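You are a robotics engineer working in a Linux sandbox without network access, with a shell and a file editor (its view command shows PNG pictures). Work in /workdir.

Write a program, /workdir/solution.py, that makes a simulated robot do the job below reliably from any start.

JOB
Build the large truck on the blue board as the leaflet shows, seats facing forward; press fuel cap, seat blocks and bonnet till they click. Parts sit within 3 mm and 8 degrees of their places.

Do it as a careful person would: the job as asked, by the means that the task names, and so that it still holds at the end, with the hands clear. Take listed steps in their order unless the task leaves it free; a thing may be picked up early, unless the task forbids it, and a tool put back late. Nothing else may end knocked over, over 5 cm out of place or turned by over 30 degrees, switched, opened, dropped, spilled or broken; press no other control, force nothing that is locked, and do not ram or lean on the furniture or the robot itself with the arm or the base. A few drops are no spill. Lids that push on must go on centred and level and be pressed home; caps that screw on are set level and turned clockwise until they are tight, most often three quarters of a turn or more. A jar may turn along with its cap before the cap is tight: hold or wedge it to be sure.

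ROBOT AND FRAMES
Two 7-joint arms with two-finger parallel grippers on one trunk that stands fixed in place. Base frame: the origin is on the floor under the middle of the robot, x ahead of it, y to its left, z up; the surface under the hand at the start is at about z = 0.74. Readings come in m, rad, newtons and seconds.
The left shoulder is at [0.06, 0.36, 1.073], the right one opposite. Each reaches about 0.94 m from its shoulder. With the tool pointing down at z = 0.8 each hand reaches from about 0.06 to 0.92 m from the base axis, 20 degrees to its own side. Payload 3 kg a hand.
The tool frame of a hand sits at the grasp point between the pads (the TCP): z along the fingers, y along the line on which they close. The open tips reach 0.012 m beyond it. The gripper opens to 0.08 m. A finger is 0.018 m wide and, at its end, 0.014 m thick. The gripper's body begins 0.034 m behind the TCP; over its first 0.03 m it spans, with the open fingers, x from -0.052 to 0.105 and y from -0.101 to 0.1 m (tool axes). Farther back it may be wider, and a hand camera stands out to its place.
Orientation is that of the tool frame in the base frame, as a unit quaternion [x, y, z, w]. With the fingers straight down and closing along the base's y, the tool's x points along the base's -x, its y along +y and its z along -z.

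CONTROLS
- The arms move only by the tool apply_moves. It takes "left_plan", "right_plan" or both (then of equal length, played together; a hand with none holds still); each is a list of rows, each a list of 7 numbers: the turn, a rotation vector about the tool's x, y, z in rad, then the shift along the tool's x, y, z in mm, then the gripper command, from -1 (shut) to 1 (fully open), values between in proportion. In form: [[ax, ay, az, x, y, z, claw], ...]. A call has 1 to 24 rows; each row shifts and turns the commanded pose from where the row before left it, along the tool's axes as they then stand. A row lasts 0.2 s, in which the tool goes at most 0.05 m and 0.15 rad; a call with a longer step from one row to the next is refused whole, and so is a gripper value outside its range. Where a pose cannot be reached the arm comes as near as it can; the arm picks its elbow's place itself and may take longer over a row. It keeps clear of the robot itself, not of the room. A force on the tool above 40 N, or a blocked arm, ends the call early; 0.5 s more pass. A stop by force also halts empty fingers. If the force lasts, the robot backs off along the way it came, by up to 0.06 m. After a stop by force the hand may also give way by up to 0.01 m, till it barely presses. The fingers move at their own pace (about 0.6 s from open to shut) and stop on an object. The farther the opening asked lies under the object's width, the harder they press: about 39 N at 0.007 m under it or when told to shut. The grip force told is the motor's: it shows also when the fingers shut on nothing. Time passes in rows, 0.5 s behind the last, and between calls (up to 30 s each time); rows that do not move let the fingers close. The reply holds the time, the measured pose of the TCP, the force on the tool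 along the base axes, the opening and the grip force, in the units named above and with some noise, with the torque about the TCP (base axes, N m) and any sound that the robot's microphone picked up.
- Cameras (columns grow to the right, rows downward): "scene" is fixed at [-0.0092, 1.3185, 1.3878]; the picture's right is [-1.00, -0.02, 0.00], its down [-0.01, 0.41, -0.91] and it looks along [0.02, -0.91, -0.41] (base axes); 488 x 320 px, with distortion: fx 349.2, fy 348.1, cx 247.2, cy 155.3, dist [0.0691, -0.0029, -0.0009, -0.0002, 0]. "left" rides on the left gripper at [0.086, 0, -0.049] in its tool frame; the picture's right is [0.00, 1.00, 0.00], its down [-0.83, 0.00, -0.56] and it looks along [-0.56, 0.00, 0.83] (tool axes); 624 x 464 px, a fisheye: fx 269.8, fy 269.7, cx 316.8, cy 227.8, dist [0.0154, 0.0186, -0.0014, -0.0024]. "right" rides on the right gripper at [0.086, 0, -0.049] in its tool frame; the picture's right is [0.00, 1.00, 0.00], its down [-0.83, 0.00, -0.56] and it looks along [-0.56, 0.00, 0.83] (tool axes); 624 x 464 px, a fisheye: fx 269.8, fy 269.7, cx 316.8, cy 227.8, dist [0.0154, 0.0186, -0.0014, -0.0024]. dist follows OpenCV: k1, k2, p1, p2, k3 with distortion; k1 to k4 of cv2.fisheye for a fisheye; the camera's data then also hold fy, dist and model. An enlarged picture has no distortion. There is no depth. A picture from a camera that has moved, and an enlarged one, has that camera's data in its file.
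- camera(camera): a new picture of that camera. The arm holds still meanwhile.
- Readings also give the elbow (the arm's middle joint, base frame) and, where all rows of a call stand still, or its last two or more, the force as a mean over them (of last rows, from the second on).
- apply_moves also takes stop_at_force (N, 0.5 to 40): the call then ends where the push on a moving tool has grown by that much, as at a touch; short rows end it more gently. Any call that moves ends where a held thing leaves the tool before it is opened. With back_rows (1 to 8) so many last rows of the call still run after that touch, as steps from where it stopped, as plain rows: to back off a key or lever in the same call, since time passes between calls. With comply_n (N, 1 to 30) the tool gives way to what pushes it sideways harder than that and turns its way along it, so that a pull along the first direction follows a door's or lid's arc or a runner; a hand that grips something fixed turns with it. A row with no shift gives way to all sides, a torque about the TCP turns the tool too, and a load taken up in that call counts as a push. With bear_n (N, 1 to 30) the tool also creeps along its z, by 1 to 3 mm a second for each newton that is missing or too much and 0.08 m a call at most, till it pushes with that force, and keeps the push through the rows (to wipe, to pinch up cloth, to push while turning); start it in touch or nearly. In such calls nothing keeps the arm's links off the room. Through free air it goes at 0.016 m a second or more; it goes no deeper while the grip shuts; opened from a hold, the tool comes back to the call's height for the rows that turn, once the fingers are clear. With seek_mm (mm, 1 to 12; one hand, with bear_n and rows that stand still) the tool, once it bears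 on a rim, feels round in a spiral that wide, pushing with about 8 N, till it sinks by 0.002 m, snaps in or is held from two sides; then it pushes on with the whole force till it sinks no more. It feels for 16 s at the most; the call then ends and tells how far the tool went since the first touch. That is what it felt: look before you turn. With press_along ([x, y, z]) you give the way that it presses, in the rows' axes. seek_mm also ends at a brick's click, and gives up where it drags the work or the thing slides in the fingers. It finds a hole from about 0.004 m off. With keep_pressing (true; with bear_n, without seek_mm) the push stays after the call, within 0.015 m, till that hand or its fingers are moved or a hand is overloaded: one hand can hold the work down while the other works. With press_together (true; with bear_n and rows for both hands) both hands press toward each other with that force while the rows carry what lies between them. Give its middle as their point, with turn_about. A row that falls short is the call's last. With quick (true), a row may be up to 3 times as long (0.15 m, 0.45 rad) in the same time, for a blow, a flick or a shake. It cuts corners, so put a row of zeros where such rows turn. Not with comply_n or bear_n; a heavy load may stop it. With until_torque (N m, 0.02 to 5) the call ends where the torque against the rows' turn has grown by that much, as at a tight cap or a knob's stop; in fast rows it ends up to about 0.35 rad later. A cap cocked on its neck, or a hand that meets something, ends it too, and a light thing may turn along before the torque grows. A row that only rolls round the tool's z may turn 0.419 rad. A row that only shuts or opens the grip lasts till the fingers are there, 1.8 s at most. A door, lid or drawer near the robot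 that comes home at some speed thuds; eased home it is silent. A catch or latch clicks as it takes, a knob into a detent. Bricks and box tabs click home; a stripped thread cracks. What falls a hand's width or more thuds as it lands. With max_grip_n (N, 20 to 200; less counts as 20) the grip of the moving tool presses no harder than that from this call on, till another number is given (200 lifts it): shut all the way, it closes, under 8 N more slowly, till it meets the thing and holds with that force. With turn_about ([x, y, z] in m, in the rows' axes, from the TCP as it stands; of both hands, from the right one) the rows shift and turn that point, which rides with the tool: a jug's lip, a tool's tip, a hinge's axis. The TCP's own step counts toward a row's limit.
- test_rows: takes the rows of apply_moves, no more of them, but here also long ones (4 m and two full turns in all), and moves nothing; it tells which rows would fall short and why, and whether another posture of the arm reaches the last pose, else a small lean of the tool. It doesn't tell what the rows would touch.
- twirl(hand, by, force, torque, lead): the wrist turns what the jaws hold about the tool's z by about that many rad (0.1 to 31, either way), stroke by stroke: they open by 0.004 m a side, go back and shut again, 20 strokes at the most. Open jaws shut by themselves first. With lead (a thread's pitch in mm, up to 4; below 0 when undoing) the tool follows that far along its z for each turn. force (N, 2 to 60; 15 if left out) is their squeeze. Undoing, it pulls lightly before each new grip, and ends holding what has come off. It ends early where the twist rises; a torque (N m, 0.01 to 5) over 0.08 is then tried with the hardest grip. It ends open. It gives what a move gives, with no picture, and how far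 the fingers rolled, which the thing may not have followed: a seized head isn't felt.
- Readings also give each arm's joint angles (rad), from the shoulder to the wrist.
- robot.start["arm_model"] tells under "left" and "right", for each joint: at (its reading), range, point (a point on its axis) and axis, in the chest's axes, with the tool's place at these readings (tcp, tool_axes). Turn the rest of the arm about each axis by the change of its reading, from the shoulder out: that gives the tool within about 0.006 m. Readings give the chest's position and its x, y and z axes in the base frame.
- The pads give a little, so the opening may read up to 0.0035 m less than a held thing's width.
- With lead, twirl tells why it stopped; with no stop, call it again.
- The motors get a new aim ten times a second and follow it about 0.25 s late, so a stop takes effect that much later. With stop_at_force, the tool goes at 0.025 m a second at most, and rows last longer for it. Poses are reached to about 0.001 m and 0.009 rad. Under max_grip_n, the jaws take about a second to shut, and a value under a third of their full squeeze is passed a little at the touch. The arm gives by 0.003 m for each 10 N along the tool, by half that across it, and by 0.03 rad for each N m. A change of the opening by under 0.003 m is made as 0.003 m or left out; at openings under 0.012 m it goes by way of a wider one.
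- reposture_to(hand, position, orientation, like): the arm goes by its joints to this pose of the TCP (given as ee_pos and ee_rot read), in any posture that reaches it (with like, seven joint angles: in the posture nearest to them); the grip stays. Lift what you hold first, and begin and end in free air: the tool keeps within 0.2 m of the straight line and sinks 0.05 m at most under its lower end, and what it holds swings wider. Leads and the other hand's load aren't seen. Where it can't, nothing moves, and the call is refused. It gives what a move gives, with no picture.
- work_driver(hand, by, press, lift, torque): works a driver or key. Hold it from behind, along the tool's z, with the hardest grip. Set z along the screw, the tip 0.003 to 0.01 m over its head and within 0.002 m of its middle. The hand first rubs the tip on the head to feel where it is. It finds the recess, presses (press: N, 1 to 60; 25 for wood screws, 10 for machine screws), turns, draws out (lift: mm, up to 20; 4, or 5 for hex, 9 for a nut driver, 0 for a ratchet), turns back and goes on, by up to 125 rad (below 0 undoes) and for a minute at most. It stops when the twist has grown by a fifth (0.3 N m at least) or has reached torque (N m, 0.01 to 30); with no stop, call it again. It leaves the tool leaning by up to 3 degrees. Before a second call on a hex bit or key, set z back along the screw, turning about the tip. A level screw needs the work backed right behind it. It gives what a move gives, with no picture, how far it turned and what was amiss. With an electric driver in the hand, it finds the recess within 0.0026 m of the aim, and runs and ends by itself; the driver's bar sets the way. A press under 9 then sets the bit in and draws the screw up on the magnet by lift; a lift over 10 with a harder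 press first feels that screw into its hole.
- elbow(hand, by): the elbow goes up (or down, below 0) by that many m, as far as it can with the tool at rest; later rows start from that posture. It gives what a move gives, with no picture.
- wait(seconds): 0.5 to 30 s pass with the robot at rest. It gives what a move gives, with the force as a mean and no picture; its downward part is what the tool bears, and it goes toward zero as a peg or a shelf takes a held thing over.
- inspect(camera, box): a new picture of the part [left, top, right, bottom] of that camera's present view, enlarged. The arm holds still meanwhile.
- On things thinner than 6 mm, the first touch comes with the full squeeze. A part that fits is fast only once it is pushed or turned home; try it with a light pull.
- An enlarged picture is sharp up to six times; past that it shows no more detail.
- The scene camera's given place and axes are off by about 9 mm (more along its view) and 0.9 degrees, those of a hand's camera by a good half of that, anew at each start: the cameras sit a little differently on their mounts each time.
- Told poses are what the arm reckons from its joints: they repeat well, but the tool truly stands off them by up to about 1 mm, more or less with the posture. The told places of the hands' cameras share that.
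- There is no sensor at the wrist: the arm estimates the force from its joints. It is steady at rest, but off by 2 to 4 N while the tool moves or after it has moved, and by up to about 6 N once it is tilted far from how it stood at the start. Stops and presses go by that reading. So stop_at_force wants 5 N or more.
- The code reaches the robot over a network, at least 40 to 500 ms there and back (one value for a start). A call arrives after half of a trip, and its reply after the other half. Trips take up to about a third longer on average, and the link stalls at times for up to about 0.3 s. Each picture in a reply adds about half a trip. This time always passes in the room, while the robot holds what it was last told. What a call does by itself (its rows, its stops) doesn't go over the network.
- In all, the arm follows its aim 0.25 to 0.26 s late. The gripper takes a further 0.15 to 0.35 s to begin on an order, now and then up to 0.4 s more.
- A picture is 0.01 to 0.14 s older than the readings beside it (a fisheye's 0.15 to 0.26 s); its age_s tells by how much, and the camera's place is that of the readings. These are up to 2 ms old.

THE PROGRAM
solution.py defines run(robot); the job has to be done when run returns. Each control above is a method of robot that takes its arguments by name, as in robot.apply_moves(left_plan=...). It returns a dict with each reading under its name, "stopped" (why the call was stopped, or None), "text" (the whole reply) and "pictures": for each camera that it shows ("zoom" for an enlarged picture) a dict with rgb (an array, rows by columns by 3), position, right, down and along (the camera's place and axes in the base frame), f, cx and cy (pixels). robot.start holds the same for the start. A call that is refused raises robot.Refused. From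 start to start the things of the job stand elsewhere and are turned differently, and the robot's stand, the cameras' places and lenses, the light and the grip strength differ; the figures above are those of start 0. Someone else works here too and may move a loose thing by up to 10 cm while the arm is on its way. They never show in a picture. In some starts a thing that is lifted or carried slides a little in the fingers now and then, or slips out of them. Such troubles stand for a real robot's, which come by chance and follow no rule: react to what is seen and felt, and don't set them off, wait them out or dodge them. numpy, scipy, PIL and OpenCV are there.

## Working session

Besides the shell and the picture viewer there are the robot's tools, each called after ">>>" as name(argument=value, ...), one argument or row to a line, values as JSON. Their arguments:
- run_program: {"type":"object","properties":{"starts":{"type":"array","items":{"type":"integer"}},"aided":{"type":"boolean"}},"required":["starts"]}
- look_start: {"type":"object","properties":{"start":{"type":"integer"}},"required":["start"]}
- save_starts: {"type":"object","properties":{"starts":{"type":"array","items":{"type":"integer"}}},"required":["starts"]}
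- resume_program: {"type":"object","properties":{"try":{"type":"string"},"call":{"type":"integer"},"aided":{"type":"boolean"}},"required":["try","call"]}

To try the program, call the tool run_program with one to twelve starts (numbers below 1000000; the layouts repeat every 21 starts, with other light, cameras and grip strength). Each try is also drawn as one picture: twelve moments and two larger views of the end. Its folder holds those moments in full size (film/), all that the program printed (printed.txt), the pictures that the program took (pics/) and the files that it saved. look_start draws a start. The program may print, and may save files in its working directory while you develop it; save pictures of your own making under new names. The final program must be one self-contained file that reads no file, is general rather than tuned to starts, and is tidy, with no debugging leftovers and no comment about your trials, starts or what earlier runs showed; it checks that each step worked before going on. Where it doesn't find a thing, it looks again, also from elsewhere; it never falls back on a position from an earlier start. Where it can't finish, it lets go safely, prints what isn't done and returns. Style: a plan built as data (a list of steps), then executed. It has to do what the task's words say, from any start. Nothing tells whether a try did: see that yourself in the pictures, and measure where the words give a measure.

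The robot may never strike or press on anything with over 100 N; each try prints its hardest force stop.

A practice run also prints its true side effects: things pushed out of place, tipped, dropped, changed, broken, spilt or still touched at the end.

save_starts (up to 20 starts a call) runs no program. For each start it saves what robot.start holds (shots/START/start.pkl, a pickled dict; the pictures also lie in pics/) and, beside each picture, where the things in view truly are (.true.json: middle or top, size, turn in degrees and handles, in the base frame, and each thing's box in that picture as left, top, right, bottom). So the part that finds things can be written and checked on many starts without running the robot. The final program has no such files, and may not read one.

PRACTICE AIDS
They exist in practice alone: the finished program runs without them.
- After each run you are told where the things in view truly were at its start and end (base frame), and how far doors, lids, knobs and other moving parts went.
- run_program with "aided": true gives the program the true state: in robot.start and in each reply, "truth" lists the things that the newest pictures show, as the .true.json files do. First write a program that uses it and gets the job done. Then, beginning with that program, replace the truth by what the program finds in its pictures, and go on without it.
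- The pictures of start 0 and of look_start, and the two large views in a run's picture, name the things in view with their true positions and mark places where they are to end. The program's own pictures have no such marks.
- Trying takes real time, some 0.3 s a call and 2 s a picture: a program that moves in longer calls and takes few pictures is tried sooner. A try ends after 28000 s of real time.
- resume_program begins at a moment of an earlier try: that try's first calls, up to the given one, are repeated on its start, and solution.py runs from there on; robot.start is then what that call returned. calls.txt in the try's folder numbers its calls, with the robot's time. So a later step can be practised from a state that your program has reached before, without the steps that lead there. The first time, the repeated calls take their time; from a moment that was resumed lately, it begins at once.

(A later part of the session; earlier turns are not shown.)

```bash
cd /workdir; cat src/e_scene.py
```

```text
# ---------------------------------------------------------------- what is where, and moving through it

ARM_GAP = 45 * MM


class Relief:
    """A height map of the scene, kept with several safety margins."""
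    MARGINS = np.array([0, 1, 2, 4, 8, 20])
    SIZE = np.array([900, 1400])

    def __init__(self, site, rasters):
        self.first = np.round(site[:2, 3] / MM).astype(int) - [400, 700]
        self.table = site[2, 3] + TABLE_LEVEL * MM
        self.heights = np.full(self.SIZE, self.table, np.float32)
        for _, top, first in rasters:
            start = first - self.first
            low, high = np.clip(start, 0, self.SIZE), np.clip(start + top.shape, 0, self.SIZE)
            if (high > low).all():
                window = self.heights[low[0]:high[0], low[1]:high[1]]
                np.maximum(window, top[tuple(map(slice, low - start, high - start))], window)
        kernels = [cv2.getStructuringElement(form, (3, 3)) for form in (cv2.MORPH_CROSS, cv2.MORPH_RECT)]
        grown, self.levels = self.heights, []
        for margin in range(1, self.MARGINS[-1] + 1):
            grown = cv2.dilate(grown, kernels[margin % 2])
            if margin in self.MARGINS:
                self.levels.append((grown + 0.8 * margin * MM).ravel())

    def cells(self, points):
        index = (points[..., :2] / MM + 0.5).astype(int) - self.first - (points[..., :2] < 0)
        x, y = (np.clip(index[..., k], 0, self.SIZE[k] - 1) for k in (0, 1))
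        return x * self.SIZE[1] + y

    def height(self, points):
        return self.heights.ravel()[self.cells(points)]

    def shows(self, points, eyes):
        """Which of the points can be seen from each eye."""
        rays = points[:, None] + np.linspace(0.03, 0.6, 30)[:, None] * (eyes[:, None, None] - points[:, None])
        return (self.height(rays) < rays[..., 2]).all(-1)

    def room(self, points):
        """The margin in millimetres that each set of points keeps."""
        cells = self.cells(points)
        return self.MARGINS[sum((level[cells] <= points[..., 2]).all(-1).astype(int) for level in self.levels)]


@dataclass(eq=False)
class Part:
    kind: str
    pose: np.ndarray = None
    taken_from: np.ndarray = None
    last_seen: np.ndarray = None
    built: bool = False
    failures: int = 0
    not_at: tuple = ()

    @property
    def shape(self):
        return SHAPES[self.kind]

    @property
    def centre(self):
        return moved(self.pose, self.shape.centre)

    def lose(self, point):
        self.not_at += () if self.pose is None else (self.pose,)
        self.pose, self.last_seen = None, point


class Scene:
    """The fixed things, the parts and the arms. A part has no pose while it is held or lost."""
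    BALL = LINK_RADIUS * unit(np.array([*np.eye(3), *-np.eye(3), *itertools.product(SIDES, SIDES, [-1])]))

    def __init__(self, robot):
        readings, sounds = dict(robot.start), []
        self.arms = left, right = [Arm(robot, hand, readings, sounds) for hand in ("left", "right")]
        left.other, right.other = right, left
        self.site = self.truck = self.leaflet = self.current = None
        self.parts = [Part(kind) for kind, count in COUNTS.items() for _ in range(count)]
        self.rasters = {}

    def lying(self, kind=None):
        """The parts, or those of one kind, that lie somewhere known."""
        return [part for part in self.parts if part.pose is not None and kind in (None, part.kind)]

    def loose_things(self, without=None):
        """The parts that lie or are held somewhere known, as (shape, pose) pairs."""
        lying = [(part.shape, part.pose) for part in self.lying() if part is not without]
        return lying + [(arm.load.shape, arm.load_pose) for arm in self.arms if arm.load not in (None, without)]

    def lost(self):
        return [part for part in self.parts if part.pose is None and all(part is not arm.load for arm in self.arms)]

    def free_arms(self):
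        return [arm for arm in self.arms if not arm.load]

    def obstacles(self, without=None):
        return [(TRUCK, self.truck), (STANDS, self.site), *self.loose_things(without)]

    def is_on_table(self, points):
        """Whether a part could lie at level positions: not beyond the table's edge or the leaflet's foot."""
        points = np.concatenate([points[..., :2], np.full_like(points[..., :1], self.site[2, 3])], -1)
        possible = moved(inverse(self.site), points)[..., 1] > TABLE_EDGE * MM - 0.01
        if self.leaflet is not None:
            possible &= LEAFLET.distance(moved(inverse(self.leaflet), points)) > 0
        return possible

    def relief(self, *without):
        things = {TRUCK: self.truck, STANDS: self.site, BOARD: self.site}
        things.update({LEAFLET_ZONE: self.site} if self.leaflet is None else {LEAFLET: self.leaflet})
        things.update({part: part.pose for part in self.lying() if part not in without})
        for thing, pose in things.items():
            shape = thing.shape if isinstance(thing, Part) else thing
            if thing not in self.rasters or norm(moved(pose - self.rasters[thing][0], shape.corners)).max() > 0.3 * MM:
                self.rasters[thing] = pose, shape.raster(pose)
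        return Relief(self.site, [self.rasters[thing][1] for thing in things])

    def move_truck(self, pose):
        for part in self.parts:
            if part.built:
                part.pose = pose @ inverse(self.truck) @ part.pose
        self.truck = pose

    @staticmethod
    def hand_points(arm, opening=None):
        """Points on the hand and on what it holds, in the tool's frame."""
        load = [moved(arm.hold, arm.load.shape.hull_points)] if arm.load else []
        return np.vstack([PALM_POINTS, finger_points(arm.opening if opening is None else opening), *load])

    def gap_to_other(self, arm, poses, joints):
        """How near the arm comes to the other one at each pose."""
        other = arm.other
        links, other_links = arm.links(joints), other.links()[0]
        points, other_points = moved(poses, self.hand_points(arm)[::5]), moved(other.pose, self.hand_points(other)[::5])
        gaps = [norm(links[:, :, None] - other_links).min((1, 2)) - 2 * LINK_RADIUS,
                norm(links[:, :, None] - other_points).min((1, 2)) - LINK_RADIUS,
                norm(points[:, :, None] - other_links).min((1, 2)) - LINK_RADIUS]
        bodies = other.bodies() + ([(other.load.shape, other.load_pose)] if other.load else [])
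        return np.min(gaps + [shape.distance(moved(inverse(pose), points)).min(1) for shape, pose in bodies], 0)

    def arm_is_clear(self, arm, joints, relief):
        """For rows of joint angles: whether the arm keeps off the scene and off the other arm's base."""
        links, base = arm.links(joints), arm.other.pivots[0, :2]
        palm = moved(arm.chain(joints)[0], PALM.corners)
        off_base = (norm(links[..., :2] - base).min(1) > 0.205) & (norm(palm[..., :2] - base).min(1) > 0.14)
        return off_base & (relief.room((links[:, :, None] + self.BALL).reshape(len(joints), -1, 3)) >= 20)

    def route(self, arm, goal, gap):
        """Poses that lead up and across to a place over the goal, as low as is safe; None if there are none."""
        start, points, relief = arm.pose, self.hand_points(arm), self.relief()
        first_gap = min(gap, self.gap_to_other(arm, start[None], arm.reading("joint angles")[None])[0] - 10 * MM)
        for lift, inward in itertools.product(np.arange(0, 0.32, 0.025), (0, 0.12, -0.12)):
            level = min(start[2, 3], goal[2, 3]) + lift
            first, last = (shifted(pose, max(0, level - pose[2, 3]) * UP) for pose in (start, goal))
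            across = arm.line(first, last)
            if inward:
                middle = shifted(across[len(across) // 2], (-inward, 0, 0))
                across = arm.line(first, middle) + arm.line(middle, last)
            stretches = zip([first, *across], across)
            checked = np.array([pose for a, b in stretches for pose in [a, *arm.line(a, b, 15 * MM)]])
            if relief.room(moved(checked, points)).min() < 20:
                continue
            rise = arm.line(start, first, 30 * MM) + [first] if first[2, 3] > start[2, 3] + MM else []
            poses = np.array(rise + across + arm.line(last, goal, 25 * MM))
            joints, awkward = arm.solve(poses)
            leaving = norm(poses[:, :3, 3] - start[:3, 3]) < 0.1
            if (np.isfinite(awkward) & self.arm_is_clear(arm, joints, relief) | leaving).all():
                if (self.gap_to_other(arm, poses, joints) > np.where(leaving, first_gap, gap)).all():
                    return rise + across + [last]
        return None

    def sink(self, arm, start, goal):
        """Comes down to a goal from over it, by feel once it is near anything."""
        poses = np.array([start, *arm.line(start, goal, 5 * MM)])
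        near = poses[self.relief().room(moved(poses, self.hand_points(arm))) >= 20].reshape(-1, 4, 4)[-1:]
        for pose in near:
            stopped = not arm.is_at(pose, 2 * MM) and arm.follow([start, *arm.line(start, pose, 20 * MM), pose])
            if stopped:
                return stopped
        return not arm.is_at(goal, 2 * MM) and arm.feel(goal, step=5 * MM)

    def go(self, arm, goal, gap):
        """Takes the tool to a pose in free air if there is a way; tells whether it got there."""
        poses = self.route(arm, goal, gap)
        if poses is None:
            return False
        stopped = arm.follow(poses)
        if not stopped and arm.is_at(poses[-1], 12 * MM):
            sag = arm.links(arm.solve(poses[-1][None])[0])[0, 0, 2] - arm.links()[0, 0, 2]
            if sag > 0.06:
                arm.call("elbow", hand=arm.hand, by=float(sag))
            stopped = self.sink(arm, poses[-1], goal)
        if stopped and not (arm.is_at(goal, 4 * MM) and (not arm.load or arm.grips(arm.width))):
            raise Trouble(f"the {arm.hand} hand was stopped: {stopped}")
        return arm.is_at(goal, 4 * MM)

    def travel(self, arm, goal, gaps=(ARM_GAP,), may_clear=True):
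        """Takes the tool to a pose; the arm is unwound and the other one makes way if that is needed."""
        unwindings, may_clear = 2, may_clear and not arm.other.load
        while True:
            start = arm.pose
            arrived = any(self.go(arm, goal, gap) for gap in gaps)
            if unwindings and arm.is_wound_up(stuck=not arrived and not (may_clear and arm.is_at(start, MM))):
                unwindings = unwindings - 1 if self.unwind(arm) else 0
            elif arrived:
                return
            elif may_clear:
                may_clear, unwindings = False, max(1, unwindings)
                self.park(arm.other)
            else:
                arm.misses.append(goal)
                raise Trouble(f"the {arm.hand} hand has no clear way")

    def home(self, arm):
        return frame((0.42, 0.7 * arm.side, self.site[2, 3] + 0.32), pointing(30 * arm.side))

    def park(self, arm):
        if not arm.is_at(self.home(arm), 0.02):
            self.travel(arm, self.home(arm), (ARM_GAP, 5 * MM), may_clear=False)

    def swing_to(self, arm, pose):
        """Goes by the joints to a pose, in the arm's usual posture, if the way is clear; tells whether it did."""
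        (usual,), (awkward,) = arm.solve(pose[None])
        joints, relief = np.linspace(arm.reading("joint angles"), usual, 40), self.relief()
        poses = arm.chain(joints)[0]
        if np.isinf(awkward) or relief.room(moved(shifted(poses, -0.03 * UP), self.hand_points(arm))).min() < 20:
            return False
        if not self.arm_is_clear(arm, joints, relief).all() or self.gap_to_other(arm, poses, joints).min() < ARM_GAP:
            return False
        told = inverse(arm.error) @ pose
        try:
            arm.call("reposture_to", hand=arm.hand, position=told[:3, 3].tolist(),
                     orientation=Rotation.from_matrix(told[:3, :3]).as_quat().tolist(), like=usual.tolist())
        except Trouble:
            log("swing", traceback.format_exc().splitlines()[-1])  #dev
            return False
        return True

    def unwind(self, arm):
        """Rises until there is room for the arm to swing back into its usual posture; tells whether it has."""
        log("unwind", arm.hand, arm.reading("joint angles"))  #dev
        for _ in range(6):
            if self.swing_to(arm, arm.pose) or self.swing_to(arm, self.home(arm)):
                log("unwound", arm.hand, _, arm.pose[:3, 3], arm.reading("joint angles"))  #dev
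                return True
            if arm.pose[2, 3] < self.site[2, 3] + 0.35:
                arm.glide(shifted(arm.pose, 0.06 * UP))
        return False

    def way_up(self, arm):
        """How far the tool has to rise to be well clear of everything."""
        points = np.vstack([self.hand_points(arm), self.hand_points(arm, FULL_OPENING)])
        heights = np.arange(0, 0.2, 0.005)
        return heights[np.argmax(self.relief().room(moved(shifted(arm.pose, heights[:, None] * UP), points)) >= 20)]

    def rise_clear(self, arm):
        height = self.way_up(arm)
        if height:
            arm.glide(shifted(arm.pose, height * UP), settle=0)

    def look(self, arm, target, radius):
        """A view round a point from where the arm is, set right by the fixed things in it."""
        camera = arm.pose @ arm.mount
        across = unit(np.cross(target - camera[:3, 3], camera[:3, :2].T))
        view = arm.picture(target + radius * np.vstack([across, -across]))
        told = view.pose
        truck = locate(view, self.site, self.truck, self.loose_things(), arm.told[:3, 3])
        if truck.count > 60:
            self.move_truck(truck.pose)
        arm.error = view.pose @ inverse(told)
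        view.blockers = arm.blockers()
        draw_edges(view.fixed_edges, view, [(TRUCK, self.truck), (STANDS, self.site)], 1)
        log("look", arm.hand, truck.score, truck.count, truck.tries, difference(arm.pose, arm.told) * 1e3, (difference(self.truck, self.site) * 1e3)[[0, 1, 5]]); save_view(view, scene=self)  #dev
        return view

    def vantage(self, arms, target, distance, rate):
        """The arm and pose that look at a point best; rate gives the cost of each place for the camera."""
        slants = [(0, 0)] + [(slant, azimuth) for slant in (15, 30, 45, 56, 66) for azimuth in range(0, 360, 30)]
        eyes = target + distance * np.array([at(yaw=azimuth, pitch=slant)[:3, 2] for slant, azimuth in slants])
        rotations = np.array([pointing(yaw, pitch) for yaw in range(0, 360, 30) for pitch in (-35, -15, 0, 20)])
        rated, relief, choices = np.repeat(rate(eyes), len(rotations)), self.relief(), []
        for arm in arms:
            poses = arm.camera_at(eyes[:, None], rotations).reshape(-1, 4, 4)
            sight = unit((inverse(poses @ arm.mount) @ np.r_[target, 1])[:, :3])
            off_centre = np.hypot(sight[:, 0] / 0.55, (sight[:, 1] + 0.22) / 0.36)
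            turn = np.abs(arm.unwound(poses)[1] - arm.unwound(arm.pose)[1])
            cost = rated + 0.5 * off_centre ** 2 + 0.25 * turn + 2 * norm(poses[:, :3, 3] - arm.pose[:3, 3])
            cost += 10 * max(0, -arm.side * target[1])
            index = np.flatnonzero((off_centre < 1) & (sight[:, 2] > 0) & np.isfinite(cost))
            index = index[relief.room(moved(poses[index], self.hand_points(arm)[::3])) >= 20]
            index = index[np.argsort(cost[index])[:250]]
            if len(index):
                joints, awkward = arm.solve(poses[index])
                crowded = self.gap_to_other(arm, poses[index], joints) < ARM_GAP + 15 * MM
                usable = self.arm_is_clear(arm, joints, relief) & (~crowded | (arm.other.load is None))
                cost = np.where(usable, cost[index] + awkward + crowded, np.inf)
                choices.append((cost.min(), arm, poses[index[cost.argmin()]]))
        cost, arm, pose = min(choices, key=lambda choice: choice[0], default=(np.inf, None, None))
        if not np.isfinite(cost):
            raise Trouble("no camera gets a view of the place")
        return arm, pose

    def take_vantage(self, arms, target, distance, rate):
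        """Brings a camera to a good place, farther off if need be, and returns its arm."""
        for farther in (1, 1.2, 1.35):
            try:
                arm, pose = self.vantage(arms, target, farther * distance, rate)
                self.travel(arm, pose)
                return arm
            except Trouble:
                log("no vantage", farther, traceback.format_exc().splitlines()[-1])  #dev
                continue
        raise Trouble("no camera gets a view of the place")

    def view_of(self, target, distance, radius, rate):
        """Takes a view from a good place with a free hand."""
        return self.look(self.take_vantage(self.free_arms(), target, distance, rate), target, radius)
```

```bash
cd /workdir; cat /tmp/d4.py; cat dev/build.py; cat dev/main_topple.py
```

```text
import sys; sys.path.insert(0,'/workdir/dev')
from rv import *
import warnings; warnings.filterwarnings("ignore","Gimbal")
def why(sc,arm,goal):
    start,points,relief=arm.pose,sc.hand_points(arm),sc.relief()
    print(arm.hand,'at',rep(start).round(),'gap now',sc.gap_to_other(arm,start[None],arm.reading('joint angles')[None]).round(3),'q',arm.reading('joint angles'),'usual',arm.solve(start[None]))
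    for lift in (0,0.1,0.2,0.3):
        level=min(start[2,3],goal[2,3])+lift
        first,last=(shifted(p,max(0,level-p[2,3])*UP) for p in (start,goal))
        across=arm.line(first,last); poses=np.array(arm.line(start,first,30*MM)+across+arm.line(last,goal,25*MM))
        j,aw=arm.solve(poses); leaving=norm(poses[:,:3,3]-start[:3,3])<0.1
        print('  lift',lift,'room',relief.room(moved(np.array(across),points)).min(),''.join('l' if l else 'u' if np.isinf(a) else 'c' if not c else '.' for l,a,c in zip(leaving,aw,sc.arm_is_clear(arm,j,relief))),'gap',(sc.gap_to_other(arm,poses,j)*1e3).round().astype(int)[::2])
    for name,pose in (('here',arm.pose),('home',sc.home(arm))):
        (usual,),(aw,)=arm.solve(pose[None]); j=np.linspace(arm.reading('joint angles'),usual,40); P=arm.chain(j)[0]
        print('  swing',name,aw,'room',relief.room(moved(shifted(P,-0.03*UP),points)).min(),'clear',sc.arm_is_clear(arm,j,relief).all(),'gap',sc.gap_to_other(arm,P,j).min().round(3),'zmin',P[:,2,3].min().round(3),'xmin',P[:,0,3].min().round(2))
for run,call in (('runs/038_start17',111),('runs/038_start889',160)):
    R=replies(run); C=[c for c in view_calls(run) if c<=call]; v=saved_view(run,C[-1],R); sc=scene_at(run,v); sc.arms[0].readings.update(R[call][2])
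    for a in sc.arms: a.load=a.hold=None
    print(run)
    for a in sc.arms: why(sc,a,sc.home(a))
"""build.py final | build.py dev/main_x.py [checkpoint.pkl]"""
import sys, glob, base64, zlib, pickle
src=''.join(open(f).read() for f in sorted(glob.glob('/workdir/src/*.py')))
if sys.argv[1]=='final':
    src=''.join(l for l in src.splitlines(True) if not l.rstrip().endswith('#dev'))
else:
    src+=open('/workdir/dev/rec.py').read()
    if len(sys.argv)>2:
        st=pickle.load(open(sys.argv[2],'rb')); st['start']=pickle.load(open(sys.argv[2].rsplit('/',1)[0]+'/start_small.pkl','rb')); print('resume at call',st['calls'])
        src+='\nSTATE=pickle.loads(zlib.decompress(base64.b64decode(%r)))\n'%base64.b64encode(zlib.compress(pickle.dumps(st)))
    else: src+='\nSTATE=None\n'
    src+='''
def begin(robot):
    if STATE:
        Recorder.calls = STATE["calls"]; open("first.txt", "w").write(str(Recorder.calls))
        start = dict(STATE["start"]); start.update({k: v for k, v in STATE["readings"].items()}); start.update({k: v for k, v in robot.start.items() if k not in ("pictures", "arm_model")})
        start["pictures"] = {k: dict(p, rgb=np.zeros(p["rgb"], np.uint8)) for k, p in start["pictures"].items()}
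        rec = Recorder(robot); rec.start = start
        pickle.dump(STATE["start"], open("start_small.pkl", "wb"))
        scene = Scene(rec); restore(scene, STATE)
        return scene
    pickle.dump(dict(robot.start, pictures={k: dict(p, rgb=p["rgb"].shape) for k, p in robot.start["pictures"].items()}), open("start_small.pkl", "wb"))
    return Scene(Recorder(robot))
'''+open(sys.argv[1]).read()
compile(src,'solution.py','exec'); open('/workdir/solution.py','w').write(src); print(len(src.splitlines()),'lines')
import warnings; warnings.filterwarnings("ignore", "Gimbal")
TOPPLE = {}
_deliver = deliver
def deliver(scene, move, step):
    if PLAN.index(step) not in TOPPLE:
        return _deliver(scene, move, step)
    axis, angles = TOPPLE.pop(PLAN.index(step)); arm, part = move.grips[0].arm, move.part
    kind = part.kind
    place, relief, c, options = free_place(scene, arm), scene.relief(), part.shape.centre, []
    for n, angle in enumerate(angles):
        for spin in SPINS[::3]:
            a = arm.hold[:3, :3].T[:, 1] if axis is None else np.array(axis, float)
            R = spin[:3, :3] @ place[:3, :3] @ turn_matrix(np.radians(angle) * a)
            pose = frame(moved(place, c) - R @ c, R)
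            for h in np.arange(-40, 80, 2) * MM:
                tool = shifted(pose, h * UP) @ inverse(arm.hold)
                if relief.room(moved(tool, scene.hand_points(arm, arm.opening + 0.02))) >= 4: break
            options.append((reach_costs(scene, relief, arm, tool[None])[0] + 100 * h + 0.1 * n, tool))
    cost, tool = min(options, key=lambda o: o[0])
    if not np.isfinite(cost):
        log("cannot topple"); return _deliver(scene, move, step)
    scene.travel(arm, tool)
    log("TOPPLE", kind, rep(inverse(scene.site) @ arm.load_pose))
    centre = moved(arm.load_pose, c)
    arm.open_to(arm.opening + 0.02); arm.load = arm.hold = None
    arm.glide(backed(arm.pose, 0.04)); part.lose(centre)
    raise Trouble("toppled")
def run(robot):
    scene = begin(robot)
    s = 1 if int(abs(robot.start["left_ee_pos"][0]) * 1e4) % 2 else -1
    TOPPLE.update({0: (None, (70, -70)), 5: ((0, 1, 0), (-40,)), 12: ((0, 1, 0), (28 * s,)), 14: ((1, 0, 0), (28 * s,)), 17: ((1, 0, 0), (-28 * s,))})
    try:
        if not STATE:
            calibrate(scene); checkpoint(scene, "cal")
            survey(scene)
        build(scene)
        log("=== STEP 20 end")
        withdraw(scene)
    except Exception as e:
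        print(repr(e)); log(traceback.format_exc())
    print("%d built, t %.0f real %.0f cpu %.0f" % (sum(p.built for p in scene.parts), Recorder.t, time.time() - _T0, time.process_time()))
```

```bash
cd /workdir; cat src/d_arms.py
```

```text
# ---------------------------------------------------------------- the arms

FULL_OPENING = 80 * MM
TIP = 12 * MM
GIVE = 0.25 * MM
GRIP_FORCE, THIN = 20, 5 * MM
ROW_SHIFT, ROW_TURN, MOST_ROWS = 45 * MM, 0.14, 24
DOWN = np.diag([-1.0, 1.0, -1.0])
FINGER = Shape([layers((9, (0, 14.5), 12), (10.5, (0, 26), -21), (10.5, (0, 26), -34))], spacing=2.0)
PALM = Shape([layers((20, 103, -34), (30, 105, -70), (32, 105, -145)), box((-53, -20), 17, (-43, -80)),
              box((73, 112), 14, (-47, -82)), layers(((73, 95), 12, -70), ((20, 40), 12, -85), ((20, 60), 12, -105)),
              lathe((48, -105), (60, -150), (60, -260), sides=12)], spacing=6.0)
FINGER_POINTS = np.vstack([FINGER.corners, FINGER.points, FINGER.skin[FINGER.skin_normals[:, 2] > 0.9]])[::2]
PALM_POINTS = np.vstack([PALM.corners, PALM.points[::2], PALM.skin[PALM.skin_normals[:, 2] > 0.5]])
PALM_FRONT = Shape(PALM.solids[:1], spacing=50.0)
LINK_RADIUS = 0.07
POSTURE = np.array([-0.5, 0.1, 0.55, 2.2, 0.0, 0.9, 0.0])


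def finger_poses(opening):
    return [frame(np.multiply.outer(opening, (0, side / 2, 0)), np.diag([side, side, 1.0])) for side in SIDES]


def finger_points(opening):
    return np.concatenate([moved(finger, FINGER_POINTS) for finger in finger_poses(opening)], -2)


def hand_bodies(pose, opening):
    """The hand as (shape, pose) pairs."""
    return [(PALM, pose), *((FINGER, pose @ finger) for finger in finger_poses(opening))]


def backed(pose, distance):
    """The tool's pose, drawn back along its fingers."""
    return shifted(pose, -distance * pose[..., :3, 2])


def pointing(yaw, pitch=0.0):
    """The tool's rotation with the fingers down, pitched toward its camera and then yawed, in degrees."""
    return at(yaw=yaw)[:3, :3] @ DOWN @ at(pitch=pitch)[:3, :3]


def lean_and_yaw(rotation):
    """Splits a rotation of the tool into a yaw, with the fingers down, and a lean that follows it."""
    fingers = rotation[..., 2]
    lean = unit(np.cross(fingers, UP)) * np.arccos(np.clip(-fingers[..., 2:], -1, 1))
    level = turn_matrix(-lean) @ rotation
    return lean, np.arctan2(-level[..., 1, 0], -level[..., 0, 0])


def camera_pose(picture):
    left, _, right = np.linalg.svd(np.stack([picture["right"], picture["down"], picture["along"]], 1))
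    return frame(picture["position"], left @ right)


class Arm:
    """One arm with its hand and camera. Both arms share the latest readings and a list of sounds heard."""

    def __init__(self, robot, hand, readings, sounds):
        self.robot, self.hand, self.readings, self.sounds = robot, hand, readings, sounds
        self.side = 1 if hand == "left" else -1
        model = robot.start["arm_model"][hand]
        chest = frame(robot.start["chest position"], np.transpose(robot.start["chest axes"]))
        self.zero, self.limits = np.array(model["at"]), np.array(model["range"])
        self.axes = unit(np.array(model["axis"]) @ chest[:3, :3].T)
        self.pivots = moved(chest, np.array(model["point"]))
        self.zero_pose = chest @ frame(model["tcp"], Rotation.from_matrix(np.transpose(model["tool_axes"])).as_matrix())
        self.lens = robot.start["pictures"][hand]
        self.mount = inverse(self.told) @ camera_pose(self.lens)
        self.mount_error = self.error = np.eye(4)
        self.white = np.zeros(3, np.float32)
        self.aim_opening = FULL_OPENING
        self.other = self.load = self.hold = self.width = None
        self.misses = []

    def reading(self, name):
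        return np.array(self.readings[f"{self.hand}_{name}"], float)

    @property
    def told(self):
        return frame(self.reading("ee_pos"), Rotation.from_quat(self.reading("ee_rot")).as_matrix())

    @property
    def pose(self):
        """The tool's pose, corrected by what its camera last saw of the fixed things."""
        return self.error @ self.told

    @property
    def opening(self):
        return float(self.reading("opening"))

    @property
    def load_pose(self):
        return self.pose @ self.hold

    def bodies(self):
        return hand_bodies(self.pose, self.opening)

    def blockers(self):
        """What may hide things from this hand's camera."""
        return [(PALM_FRONT, self.pose), *self.bodies()[1:], *self.other.bodies()]

    # kinematics

    def chain(self, joints):
        """For rows of joint angles: the tool's poses and the joints' axes and pivots."""
        pose, axes, pivots = frame(np.zeros((len(joints), 3))), [], []
        for axis, pivot, angles in zip(self.axes, self.pivots, (joints - self.zero).T):
            axes.append(pose[:, :3, :3] @ axis)
            pivots.append(pose[:, :3, :3] @ pivot + pose[:, :3, 3])
            turn = turn_matrix(angles[:, None] * axis)
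            pose = pose @ frame(pivot - turn @ pivot, turn)
        return pose @ self.zero_pose, np.stack(axes, 1), np.stack(pivots, 1)

    def heading(self, poses):
        """The direction from the shoulder to the wrist."""
        reach = backed(poses, 0.21)[..., :3, 3] - self.pivots[0]
        return np.arctan2(reach[..., 1], reach[..., 0])

    def unwound(self, poses):
        """The lean and yaw of poses, the yaw counted within the wrist's range."""
        lean, yaw = lean_and_yaw(poses[..., :3, :3])
        return lean, nearest_angle(yaw, self.heading(poses) - self.side * np.pi / 4)

    def solve(self, poses):
        """Joint angles with the elbow up and a little out, and how awkward they are: infinite if out of reach."""
        heading, sense = self.heading(poses), np.sign(self.axes[0, 2])
        joints = np.tile(POSTURE, (len(poses), 1))
        joints[:, 0] += sense * heading
        joints[:, 6] += sense * (heading - self.unwound(poses)[1])
        low, high = self.limits[:, 0] + 0.06, self.limits[:, 1] - 0.06
        for _ in range(20):
            reached, axes, pivots = self.chain(joints)
            miss = difference(poses, reached) * [1, 1, 1, 0.3, 0.3, 0.3]
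            slopes = np.concatenate([np.cross(axes, reached[:, None, :3, 3] - pivots), 0.3 * axes], -1)
            wish = 0.3 * (np.clip(joints, low + 0.3, high - 0.3) - joints + (POSTURE - joints) * np.eye(7)[2])
            gram = np.swapaxes(slopes, 1, 2) @ slopes
            wanted = miss - (wish[:, None] @ slopes)[:, 0]
            step = wish + (slopes @ np.linalg.solve(gram + 3e-4 * np.eye(6), wanted[..., None]))[..., 0]
            joints = np.clip(joints + step / np.maximum(1, norm(step) / 0.6)[:, None], low, high)
        cramped = np.maximum(0, 1 - np.minimum(joints - low, high - joints) / 0.45)
        stretched = np.maximum(0, 1 - np.sqrt(np.abs(np.linalg.eigvalsh(gram)[:, 0])) / 0.09)
        awkward = 2 * (cramped ** 2).sum(1) + 4 * stretched ** 2 + 0.1 * joints[:, 4] ** 2
        for missed in self.misses:
            awkward += 6 * (norm(difference(poses, missed) * [1, 1, 1, 0.15, 0.15, 0.15]) < 0.08)
        return joints, np.where(norm(miss) < 2 * MM, awkward, np.inf)

    def is_wound_up(self, stuck):
        """Whether the arm has drifted so that a joint is needlessly near its end, or at all if it is stuck."""
        joints = np.array([self.reading("joint angles"), self.solve(self.pose[None])[0][0]])
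        spare, usual = np.abs(joints[..., None] - self.limits).min(-1)
        return ((spare < 0.22) & (usual > spare + 0.25)).any() or (stuck and np.ptp(joints, axis=0).max() > 0.9)

    def links(self, joints=None):
        """Points along the middle of the arm, from the elbow to the wrist's end."""
        joints = self.reading("joint angles")[None] if joints is None else joints
        poses, _, pivots = self.chain(joints)
        forearm = [pivots[:, 3] + share * (pivots[:, 4] - pivots[:, 3]) for share in np.linspace(0, 1, 7)]
        return np.stack([*forearm, backed(poses, 0.21)[:, :3, 3]], 1)

    # motion

    def line(self, start, goal, shift=ROW_SHIFT):
        """Poses, one row apart, from just after the start to the goal."""
        (lean, goal_lean), (yaw, goal_yaw) = self.unwound(np.array([start, goal]))
        way = goal[:3, 3] - start[:3, 3]
        if norm(difference(self.pose, start)[3:]) < 0.05:
            twist = self.reading("joint angles")[[4, 6]].sum()
            yaw = nearest_angle(yaw, self.heading(start) - np.sign(self.axes[0, 2]) * twist)
        if norm(difference(goal, start)[3:]) < 0.3:
            goal_yaw = nearest_angle(goal_yaw, yaw)
        turn = norm(goal_lean - lean) + abs(goal_yaw - yaw)
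        count = int(max(1, np.ceil(norm(way) / shift), np.ceil(turn / ROW_TURN)))
        share = np.arange(1, count + 1)[:, None] / count
        rotations = turn_matrix(lean + share * (goal_lean - lean)) @ turn_matrix((yaw + share * (goal_yaw - yaw)) * UP)
        return list(frame(start[:3, 3] + share * way, rotations @ DOWN))

    def rows(self, poses):
        steps = inverse(np.array([self.pose, *poses[:-1]])) @ np.array(poses)
        claws = np.full(len(steps), 2 * self.aim_opening / FULL_OPENING - 1)
        return np.c_[turn_vector(steps[:, :3, :3]), steps[:, :3, 3] / MM, claws].tolist()

    def call(self, control, **arguments):
        try:
            reply = getattr(self.robot, control)(**arguments)
        except self.robot.Refused as refusal:
            raise Trouble(f"the robot refused: {refusal}") from refusal
        self.readings.update(reply)
        self.sounds += [reply["heard"]] if reply.get("heard") else []
        if reply.get("stopped") or "heard" in reply or any("reach" in k for k in reply) or "seek_mm" in arguments: log("  reply", self.hand, self.reading("force"), [l[:130] for l in reply["text"].splitlines() if not l.startswith(("left_", "right_", "chest", "head", "t:")) and "joints allow" not in l])  #dev
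        return reply

    def follow(self, poses, **options):
        """Moves the tool through poses for as long as it keeps to them; returns why it was stopped, if it was."""
        rows = self.rows(poses)
        for first in range(0, len(rows), MOST_ROWS):
            if first and not self.is_at(poses[first - 1], 12 * MM):
                break
            reply = self.call("apply_moves", **{f"{self.hand}_plan": rows[first:first + MOST_ROWS]}, **options)
            if reply["stopped"]:
                return reply["stopped"]
        return None

    def is_at(self, goal, distance):
        miss = difference(goal, self.pose)
        return norm(miss[:3]) < distance and norm(miss[3:]) < 10 * distance

    def glide(self, goal, settle=1):
        """A short, gentle move through free air."""
        return self.follow(self.line(self.pose, goal, 12 * MM) + [goal] * settle)

    def feel(self, goal, force=8.0, step=4 * MM, via=None):
        """A slow move that ends at a touch."""
        stops = [self.pose, goal] if via is None else [self.pose, via, goal]
        poses = [pose for start, end in zip(stops, stops[1:]) for pose in self.line(start, end, step)]
        return self.follow(poses, stop_at_force=force)

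    def seek(self, force):
        """Feels round for a hole under the tool and pushes down into it."""
        return self.follow([self.pose] * 2, bear_n=force, seek_mm=2, press_along=(-self.pose[2, :3]).tolist())

    def ease_off(self):
        """Backs away from a push until the tool bears next to nothing."""
        for _ in range(3):
            push = self.reading("force")
            if norm(push) < 6:
                return
            self.follow([shifted(self.pose, GIVE * push)] * 2)

    def open_to(self, opening):
        self.aim_opening = float(np.clip(opening, 0, FULL_OPENING))
        self.follow([self.pose])

    def shut_on(self, width):
        """Grips gently. A limit on the force acts too late on thin things, so for them the opening does it."""
        self.aim_opening = width - 2.5 * MM if width < THIN else 0.0
        self.follow([self.pose] * 2, max_grip_n=GRIP_FORCE)

    def grips(self, width):
        """Whether the fingers are held apart by something about this wide."""
        return self.opening > max(width / 2, width - 4.5 * MM)

    def has_clicked(self):
        return any("snap" in sound or "click" in sound for sound in self.sounds)

    # sight

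    def fisheye(self, points, camera):
        """Where points show in the camera's own picture."""
        local = moved(inverse(camera), points)
        angle = np.arctan2(norm(local[..., :2]), local[..., 2])
        bent = angle * np.polyval([*self.lens["dist"][::-1], 1], angle ** 2)
        return [self.lens["cx"], self.lens["cy"]] + self.lens["f"] * bent[..., None] * unit(local[..., :2])

    def camera_at(self, eye, rotation):
        """The tool's pose that puts the camera at a point."""
        return frame(eye - rotation @ self.mount[:3, 3], rotation)

    def picture(self, points):
        """An enlarged view of the points."""
        size = np.array(self.lens["rgb"].shape[1::-1])
        pixels = np.clip(self.fisheye(points, self.told @ self.mount @ self.mount_error), 0, size)
        side = np.clip(np.ptp(pixels, axis=0).max(), size[0] / 6, 0.7 * size[1])
        corner = np.clip((pixels.min(0) + pixels.max(0) - side) / 2, 0, size - side)
        corners = np.r_[corner, corner + side].astype(int).tolist()
        picture = self.call("inspect", camera=self.hand, box=corners)["pictures"]["zoom"]
        view = View(picture, camera_pose(picture) @ self.mount_error, self.white)
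        view.blockers = self.blockers()
        return view
```

```bash
cd /workdir; cat src/j_plan.py; export OMP_NUM_THREADS=1 OPENBLAS_NUM_THREADS=1; python3 /tmp/d4.py
```

```text
# ---------------------------------------------------------------- the plan

@dataclass(eq=False)
class Step:
    """One part to be fitted, with its place in the truck's frame.

    Until it is just over its place the part keeps off a close neighbour by a swerve along the truck.
    """
    kind: str
    place: np.ndarray
    clicks: bool = False
    swerve: float = 0.0
    then_review: bool = False

    @property
    def places(self):
        """All the poses that fill the place equally well."""
        return self.place @ SYMMETRIES[self.kind]


PLAN = [
    Step("fuel cap", at(-88, -51, 66), clicks=True),
    *(Step("seat block", at(x, y, 32), clicks=True) for x, y in POCKETS),
    Step("dashboard", at(51, 0, 32)),
    *(Step("seat", at(x, y, 50)) for x, y in POCKETS),
    Step("engine", at(106, 0, 46)),
    Step("bonnet", at(106.1, 0, 60.5), clicks=True),
    Step("back panel", at(-66.05, 0, 48)),
    Step("windscreen", at(66.05, 0, 48)),
    *(Step("door", at(x, y, 32), swerve=-np.sign(x) * 1.5 * MM, then_review=(x, y) == DOORWAYS[-1])
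      for x, y in DOORWAYS),
    Step("roof", at(0, 0, 100.6)),
    Step("spare tyre", at(-107, 0, 54), then_review=True),
]
MOST_ATTEMPTS = 12


def part_in_place(scene, step):
    """The part that lies in a step's place, else None."""
    return next((part for part in scene.lying(step.kind) if is_in_place(scene, step, part.pose)), None)


def open_steps(scene):
    parts = [part_in_place(scene, step) for step in PLAN]
    return [step for step, part in zip(PLAN, parts) if part is None or not part.built]


def fetch(scene, step):
    """Picks up a part for a step and returns the move that will take it to its place.

    A part that is hard to get at is first given room; only then are unusual grips tried.
    """
    for attempt in range(4):
        parts, target = [part for part in scene.lying(step.kind) if not part.built], scene.truck @ step.place
        if not parts:
            raise Trouble(f"no {step.kind} is to be seen")
        parts.sort(key=lambda part: (norm(part.centre - target[:3, 3]) > 0.06, part.failures, -part.centre[2]))
        part = scene.current = next((part for part in parts[:-1] if best_move(scene, part, step.places)), parts[-1])
        views = measure(scene, part)
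        move = best_move(scene, part, step.places, broadly=attempt > 0)
        if move is not None and (part.failures % 3 < 2 or stand_of(scene, part) is not None):
            log("move", move.cost, [(g.arm.hand, round(g.width * 1e3), g.skew, rep(g.grasp).round()) for g in move.grips])  #dev
            pick_up(scene, move.grips[0], part, views)
            return move
        make_room(scene, part, views)
        part.failures += part.failures % 3 == 2
    raise Trouble(f"there is no way to bring the {step.kind} to its place")


def move_in_hand(scene, step):
    """A way to go on with a part that is still in a hand, if that makes sense; else the part is laid down."""
    for arm in scene.arms:
        if arm.load:
            if arm.load.kind == step.kind and arm.load.failures < (5 if step.kind in STAND_POSES else 2):
                move = onward_move(scene, arm, step.places)
                if move is not None:
                    return move
            put_down(scene, arm)
    return None


def review(scene):
    """Looks over the parts that nothing holds fast in the truck; one that has been knocked counts as loose again."""
    steps = [step for step in PLAN if not step.clicks and step not in open_steps(scene)]
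    cab, views = moved(scene.truck, 70 * MM * UP), []
    for side in SIDES if steps else ():
        way = scene.truck[:3, :3] @ unit(np.array([-0.4, 0.45, 0]) * side + UP)
        views += views_from(scene, way, [cab], 0.26, 0.125)
    for step in steps:
        part = part_in_place(scene, step)
        shown = sum(len(visible_edges(view, part.shape, part.pose, scene.obstacles(part))) for view in views)
        log("review", part.kind, shown / len(part.shape.points))  #dev
        if shown > 0.3 * len(part.shape.points):
            part.built = False
            confirm(scene, part, step, views)
            count_as_built(scene, part, step)


def regain(scene):
    """After trouble: finds out what the hands still hold, frees them and looks for what is lost."""
    for arm in scene.arms:
        arm.ease_off()
        if arm.load and not arm.grips(arm.width):
            if arm.other.load is not arm.load:
                arm.load.lose(arm.pose[:3, 3])
            arm.load = arm.hold = None
    if not scene.free_arms():
        let_go(scene.arms[0])
    for arm in sorted(scene.arms, key=lambda arm: -arm.pose[2, 3]):
        if arm.load:
            draw_up(arm, scene.way_up(arm))
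        else:
            scene.rise_clear(arm)
    for part in scene.lost():
        if part.last_seen is not None and part.pose is None:
            point, part.last_seen = part.last_seen, None
            search_near(scene, point)


def carry_out(scene, step, after_trouble):
    """One attempt at a step. Its part may be in place already if the last attempt only seemed to fail."""
    part = part_in_place(scene, step)
    if part is not None and not step.clicks:
        confirm(scene, part, step)
        count_as_built(scene, part, step)
    else:
        move = move_in_hand(scene, step)
        if move is None and after_trouble:
            review(scene)
        deliver(scene, move or fetch(scene, step), step)
    if step.then_review:
        review(scene)


def build(scene):
    """Works on the first step that is open, until none is or that step has been tried too often."""
    attempts, after_trouble = collections.Counter(), False
    while open_steps(scene) and attempts[open_steps(scene)[0]] < MOST_ATTEMPTS:
        step = open_steps(scene)[0]
        attempts[step] += 1
        if attempts[step] == 1: checkpoint(scene, "s%d" % PLAN.index(step)); log("=== STEP", PLAN.index(step), step.kind)  #dev
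        if attempts[step] > 1: log("--- again", PLAN.index(step), step.kind)  #dev
        try:
            if after_trouble:
                regain(scene)
            else:
                for arm in scene.arms:
                    arm.misses.clear()
            if attempts[step] in (2, 5) and any(part.kind == step.kind for part in scene.lost()):
                survey(scene)
            carry_out(scene, step, after_trouble)
            after_trouble = False
        except SETBACKS as trouble:
            print(f"{step.kind}: {trouble}")
            log("Trouble", trouble, traceback.format_exc() if "refused" in str(trouble) or not isinstance(trouble, Trouble) else "")  #dev
            after_trouble = True
            if scene.current is not None:
                scene.current.failures += 1


def withdraw(scene):
    """Lays down whatever is still held and takes both hands out of the way."""
    for action in (put_down, Scene.rise_clear, Scene.park):
        for arm in scene.arms:
            try:
                if arm.load or action is not put_down:
                    action(scene, arm)
            except SETBACKS as trouble:
                print(f"withdrawing: {trouble}")


def run(robot):
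    scene = Scene(robot)
    try:
        calibrate(scene)
        survey(scene)
    except SETBACKS as trouble:
        print(f"Nothing is built: {trouble}")
        return
    build(scene)
    withdraw(scene)
    remaining = open_steps(scene)
    print("Not done: " + ", ".join(step.kind for step in remaining) if remaining else "The truck is built.")
runs/038_start17
left at [ 299. -166.  792.  -11.  -70. -179.] gap now [0.27] q [ 0.93  0.74  0.48  2.14 -1.96  1.39 -0.44] usual (array([[ 0.92,  0.74,  0.49,  2.14, -1.96,  1.4 , -0.44]]), array([0.38]))
  lift 0 room 20 lllll.......uuuuuuuuuuuuuuu............ gap [265 288 337 390 420 449 456 444 493 516 430 531 505 481 477 492 520 557 598 620]
  lift 0.1 room 20 llll..........uuuuuuuuuuuuuuu............. gap [250 249 265 312 364 393 420 466 451 489 483 468 520 513 474 461 470 496 532 575 620]
  lift 0.2 room 20 lllcccc..........uuuuuuuuuuuuuu.............. gap [250 244 244 244 288 323 354 383 423 421 424 444 478 523 523 478 452 451 472 507 549 596 620]
  lift 0.3 room 20 lllccccccc..........uuuuuuuuuuuu................. gap [250 244 244 244 236 221 248 284 319 366 407 429 463 505 537 532 485 444 432 445 473 514 561 612 620]
  swing here 0.38427142481978865 room 0 clear False gap 0.265 zmin 0.792 xmin 0.3
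  swing home 0.0011069027340697018 room 0 clear False gap 0.266 zmin 0.792 xmin 0.3
right at [ 420. -701. 1064.  150.   -0.  180.] gap now [0.35] q [-0.43 -0.15 -0.32  2.25 -0.06  1.04 -0.2 ] usual (array([[-1.33, -0.17,  0.55,  2.25,  0.1 ,  1.04, -0.31]]), array([0.]))
  lift 0 room 20 lll gap [345 344]
  lift 0.1 room 20 lll..llll gap [340 331 327 333 344]
  lift 0.2 room 20 lll.........llll gap [339 330 329 335 329 327 330 338]
  lift 0.3 room 20 lll.................llll gap [339 331 329 334 345 364 352 338 330 327 330 338]
  swing here 0.0009926805274971453 room 20 clear True gap 0.345 zmin 1.064 xmin 0.42
  swing home 0.0011173657916634997 room 20 clear True gap 0.344 zmin 1.064 xmin 0.42
runs/038_start889
left at [ 492.  -66.  961.   90.  -15. -180.] gap now [-0.06] q [-2.01 -0.42  2.79  1.79 -0.03  1.15 -0.75] usual (array([[ 0.35,  0.45,  0.55,  1.78, -0.41,  1.21, -0.51]]), array([0.02]))
  lift 0 room 20 lll................. gap [-62 -58 -20  42 101 169 237 310 389 426]
  lift 0.1 room 20 lll.................... gap [ -84 -111 -106  -79    1   68  137  203  273  349  404  426]
  lift 0.2 room 20 lll.......................... gap [ -87 -109  -68  -56  -58   -4   59  117  170  237  311  370  411  416  426]
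  lift 0.3 room 20 lll.................................. gap [ -86 -110  -71  -57  -61  -50  -36   11   85  127  170  238  311  372  415  410  411  416  426]
  swing here 0.017185294284556646 room 20 clear True gap -0.104 zmin 0.961 xmin 0.48
  swing home 0.0011149538732425802 room 20 clear True gap -0.074 zmin 0.962 xmin 0.42
right at [ 621.   26. 1043. -150.  -20.  180.] gap now [-0.06] q [ 0.88  0.82 -0.53  0.95  0.36  1.81 -0.08] usual (array([[ 0.3 ,  0.82,  0.55,  0.96, -0.31,  1.8 ,  0.22]]), array([0.67]))
  lift 0 room 20 lll................ gap [-50 -34 -36 -32  15  91 172 258 320 346]
  lift 0.1 room 20 lllu..................... gap [-39 -42  22 -18 -28  -8  50 112 195 282 335 340 346]
  lift 0.2 room 20 llluuuuu........................ gap [-38 -37 -30  53  53  15  31  72  95 161 233 302 334 333 336 343]
  lift 0.3 room 20 llluuuuuuuuuuu.......................... gap [-38 -39 -24  52  55  72  92 107 118 149 171 212 240 305 343 339 334 333 336 343]
  swing here 0.667539031156706 room 20 clear True gap -0.076 zmin 1.006 xmin 0.61
  swing home 0.001107194557804571 room 20 clear True gap -0.064 zmin 1.043 xmin 0.42
```

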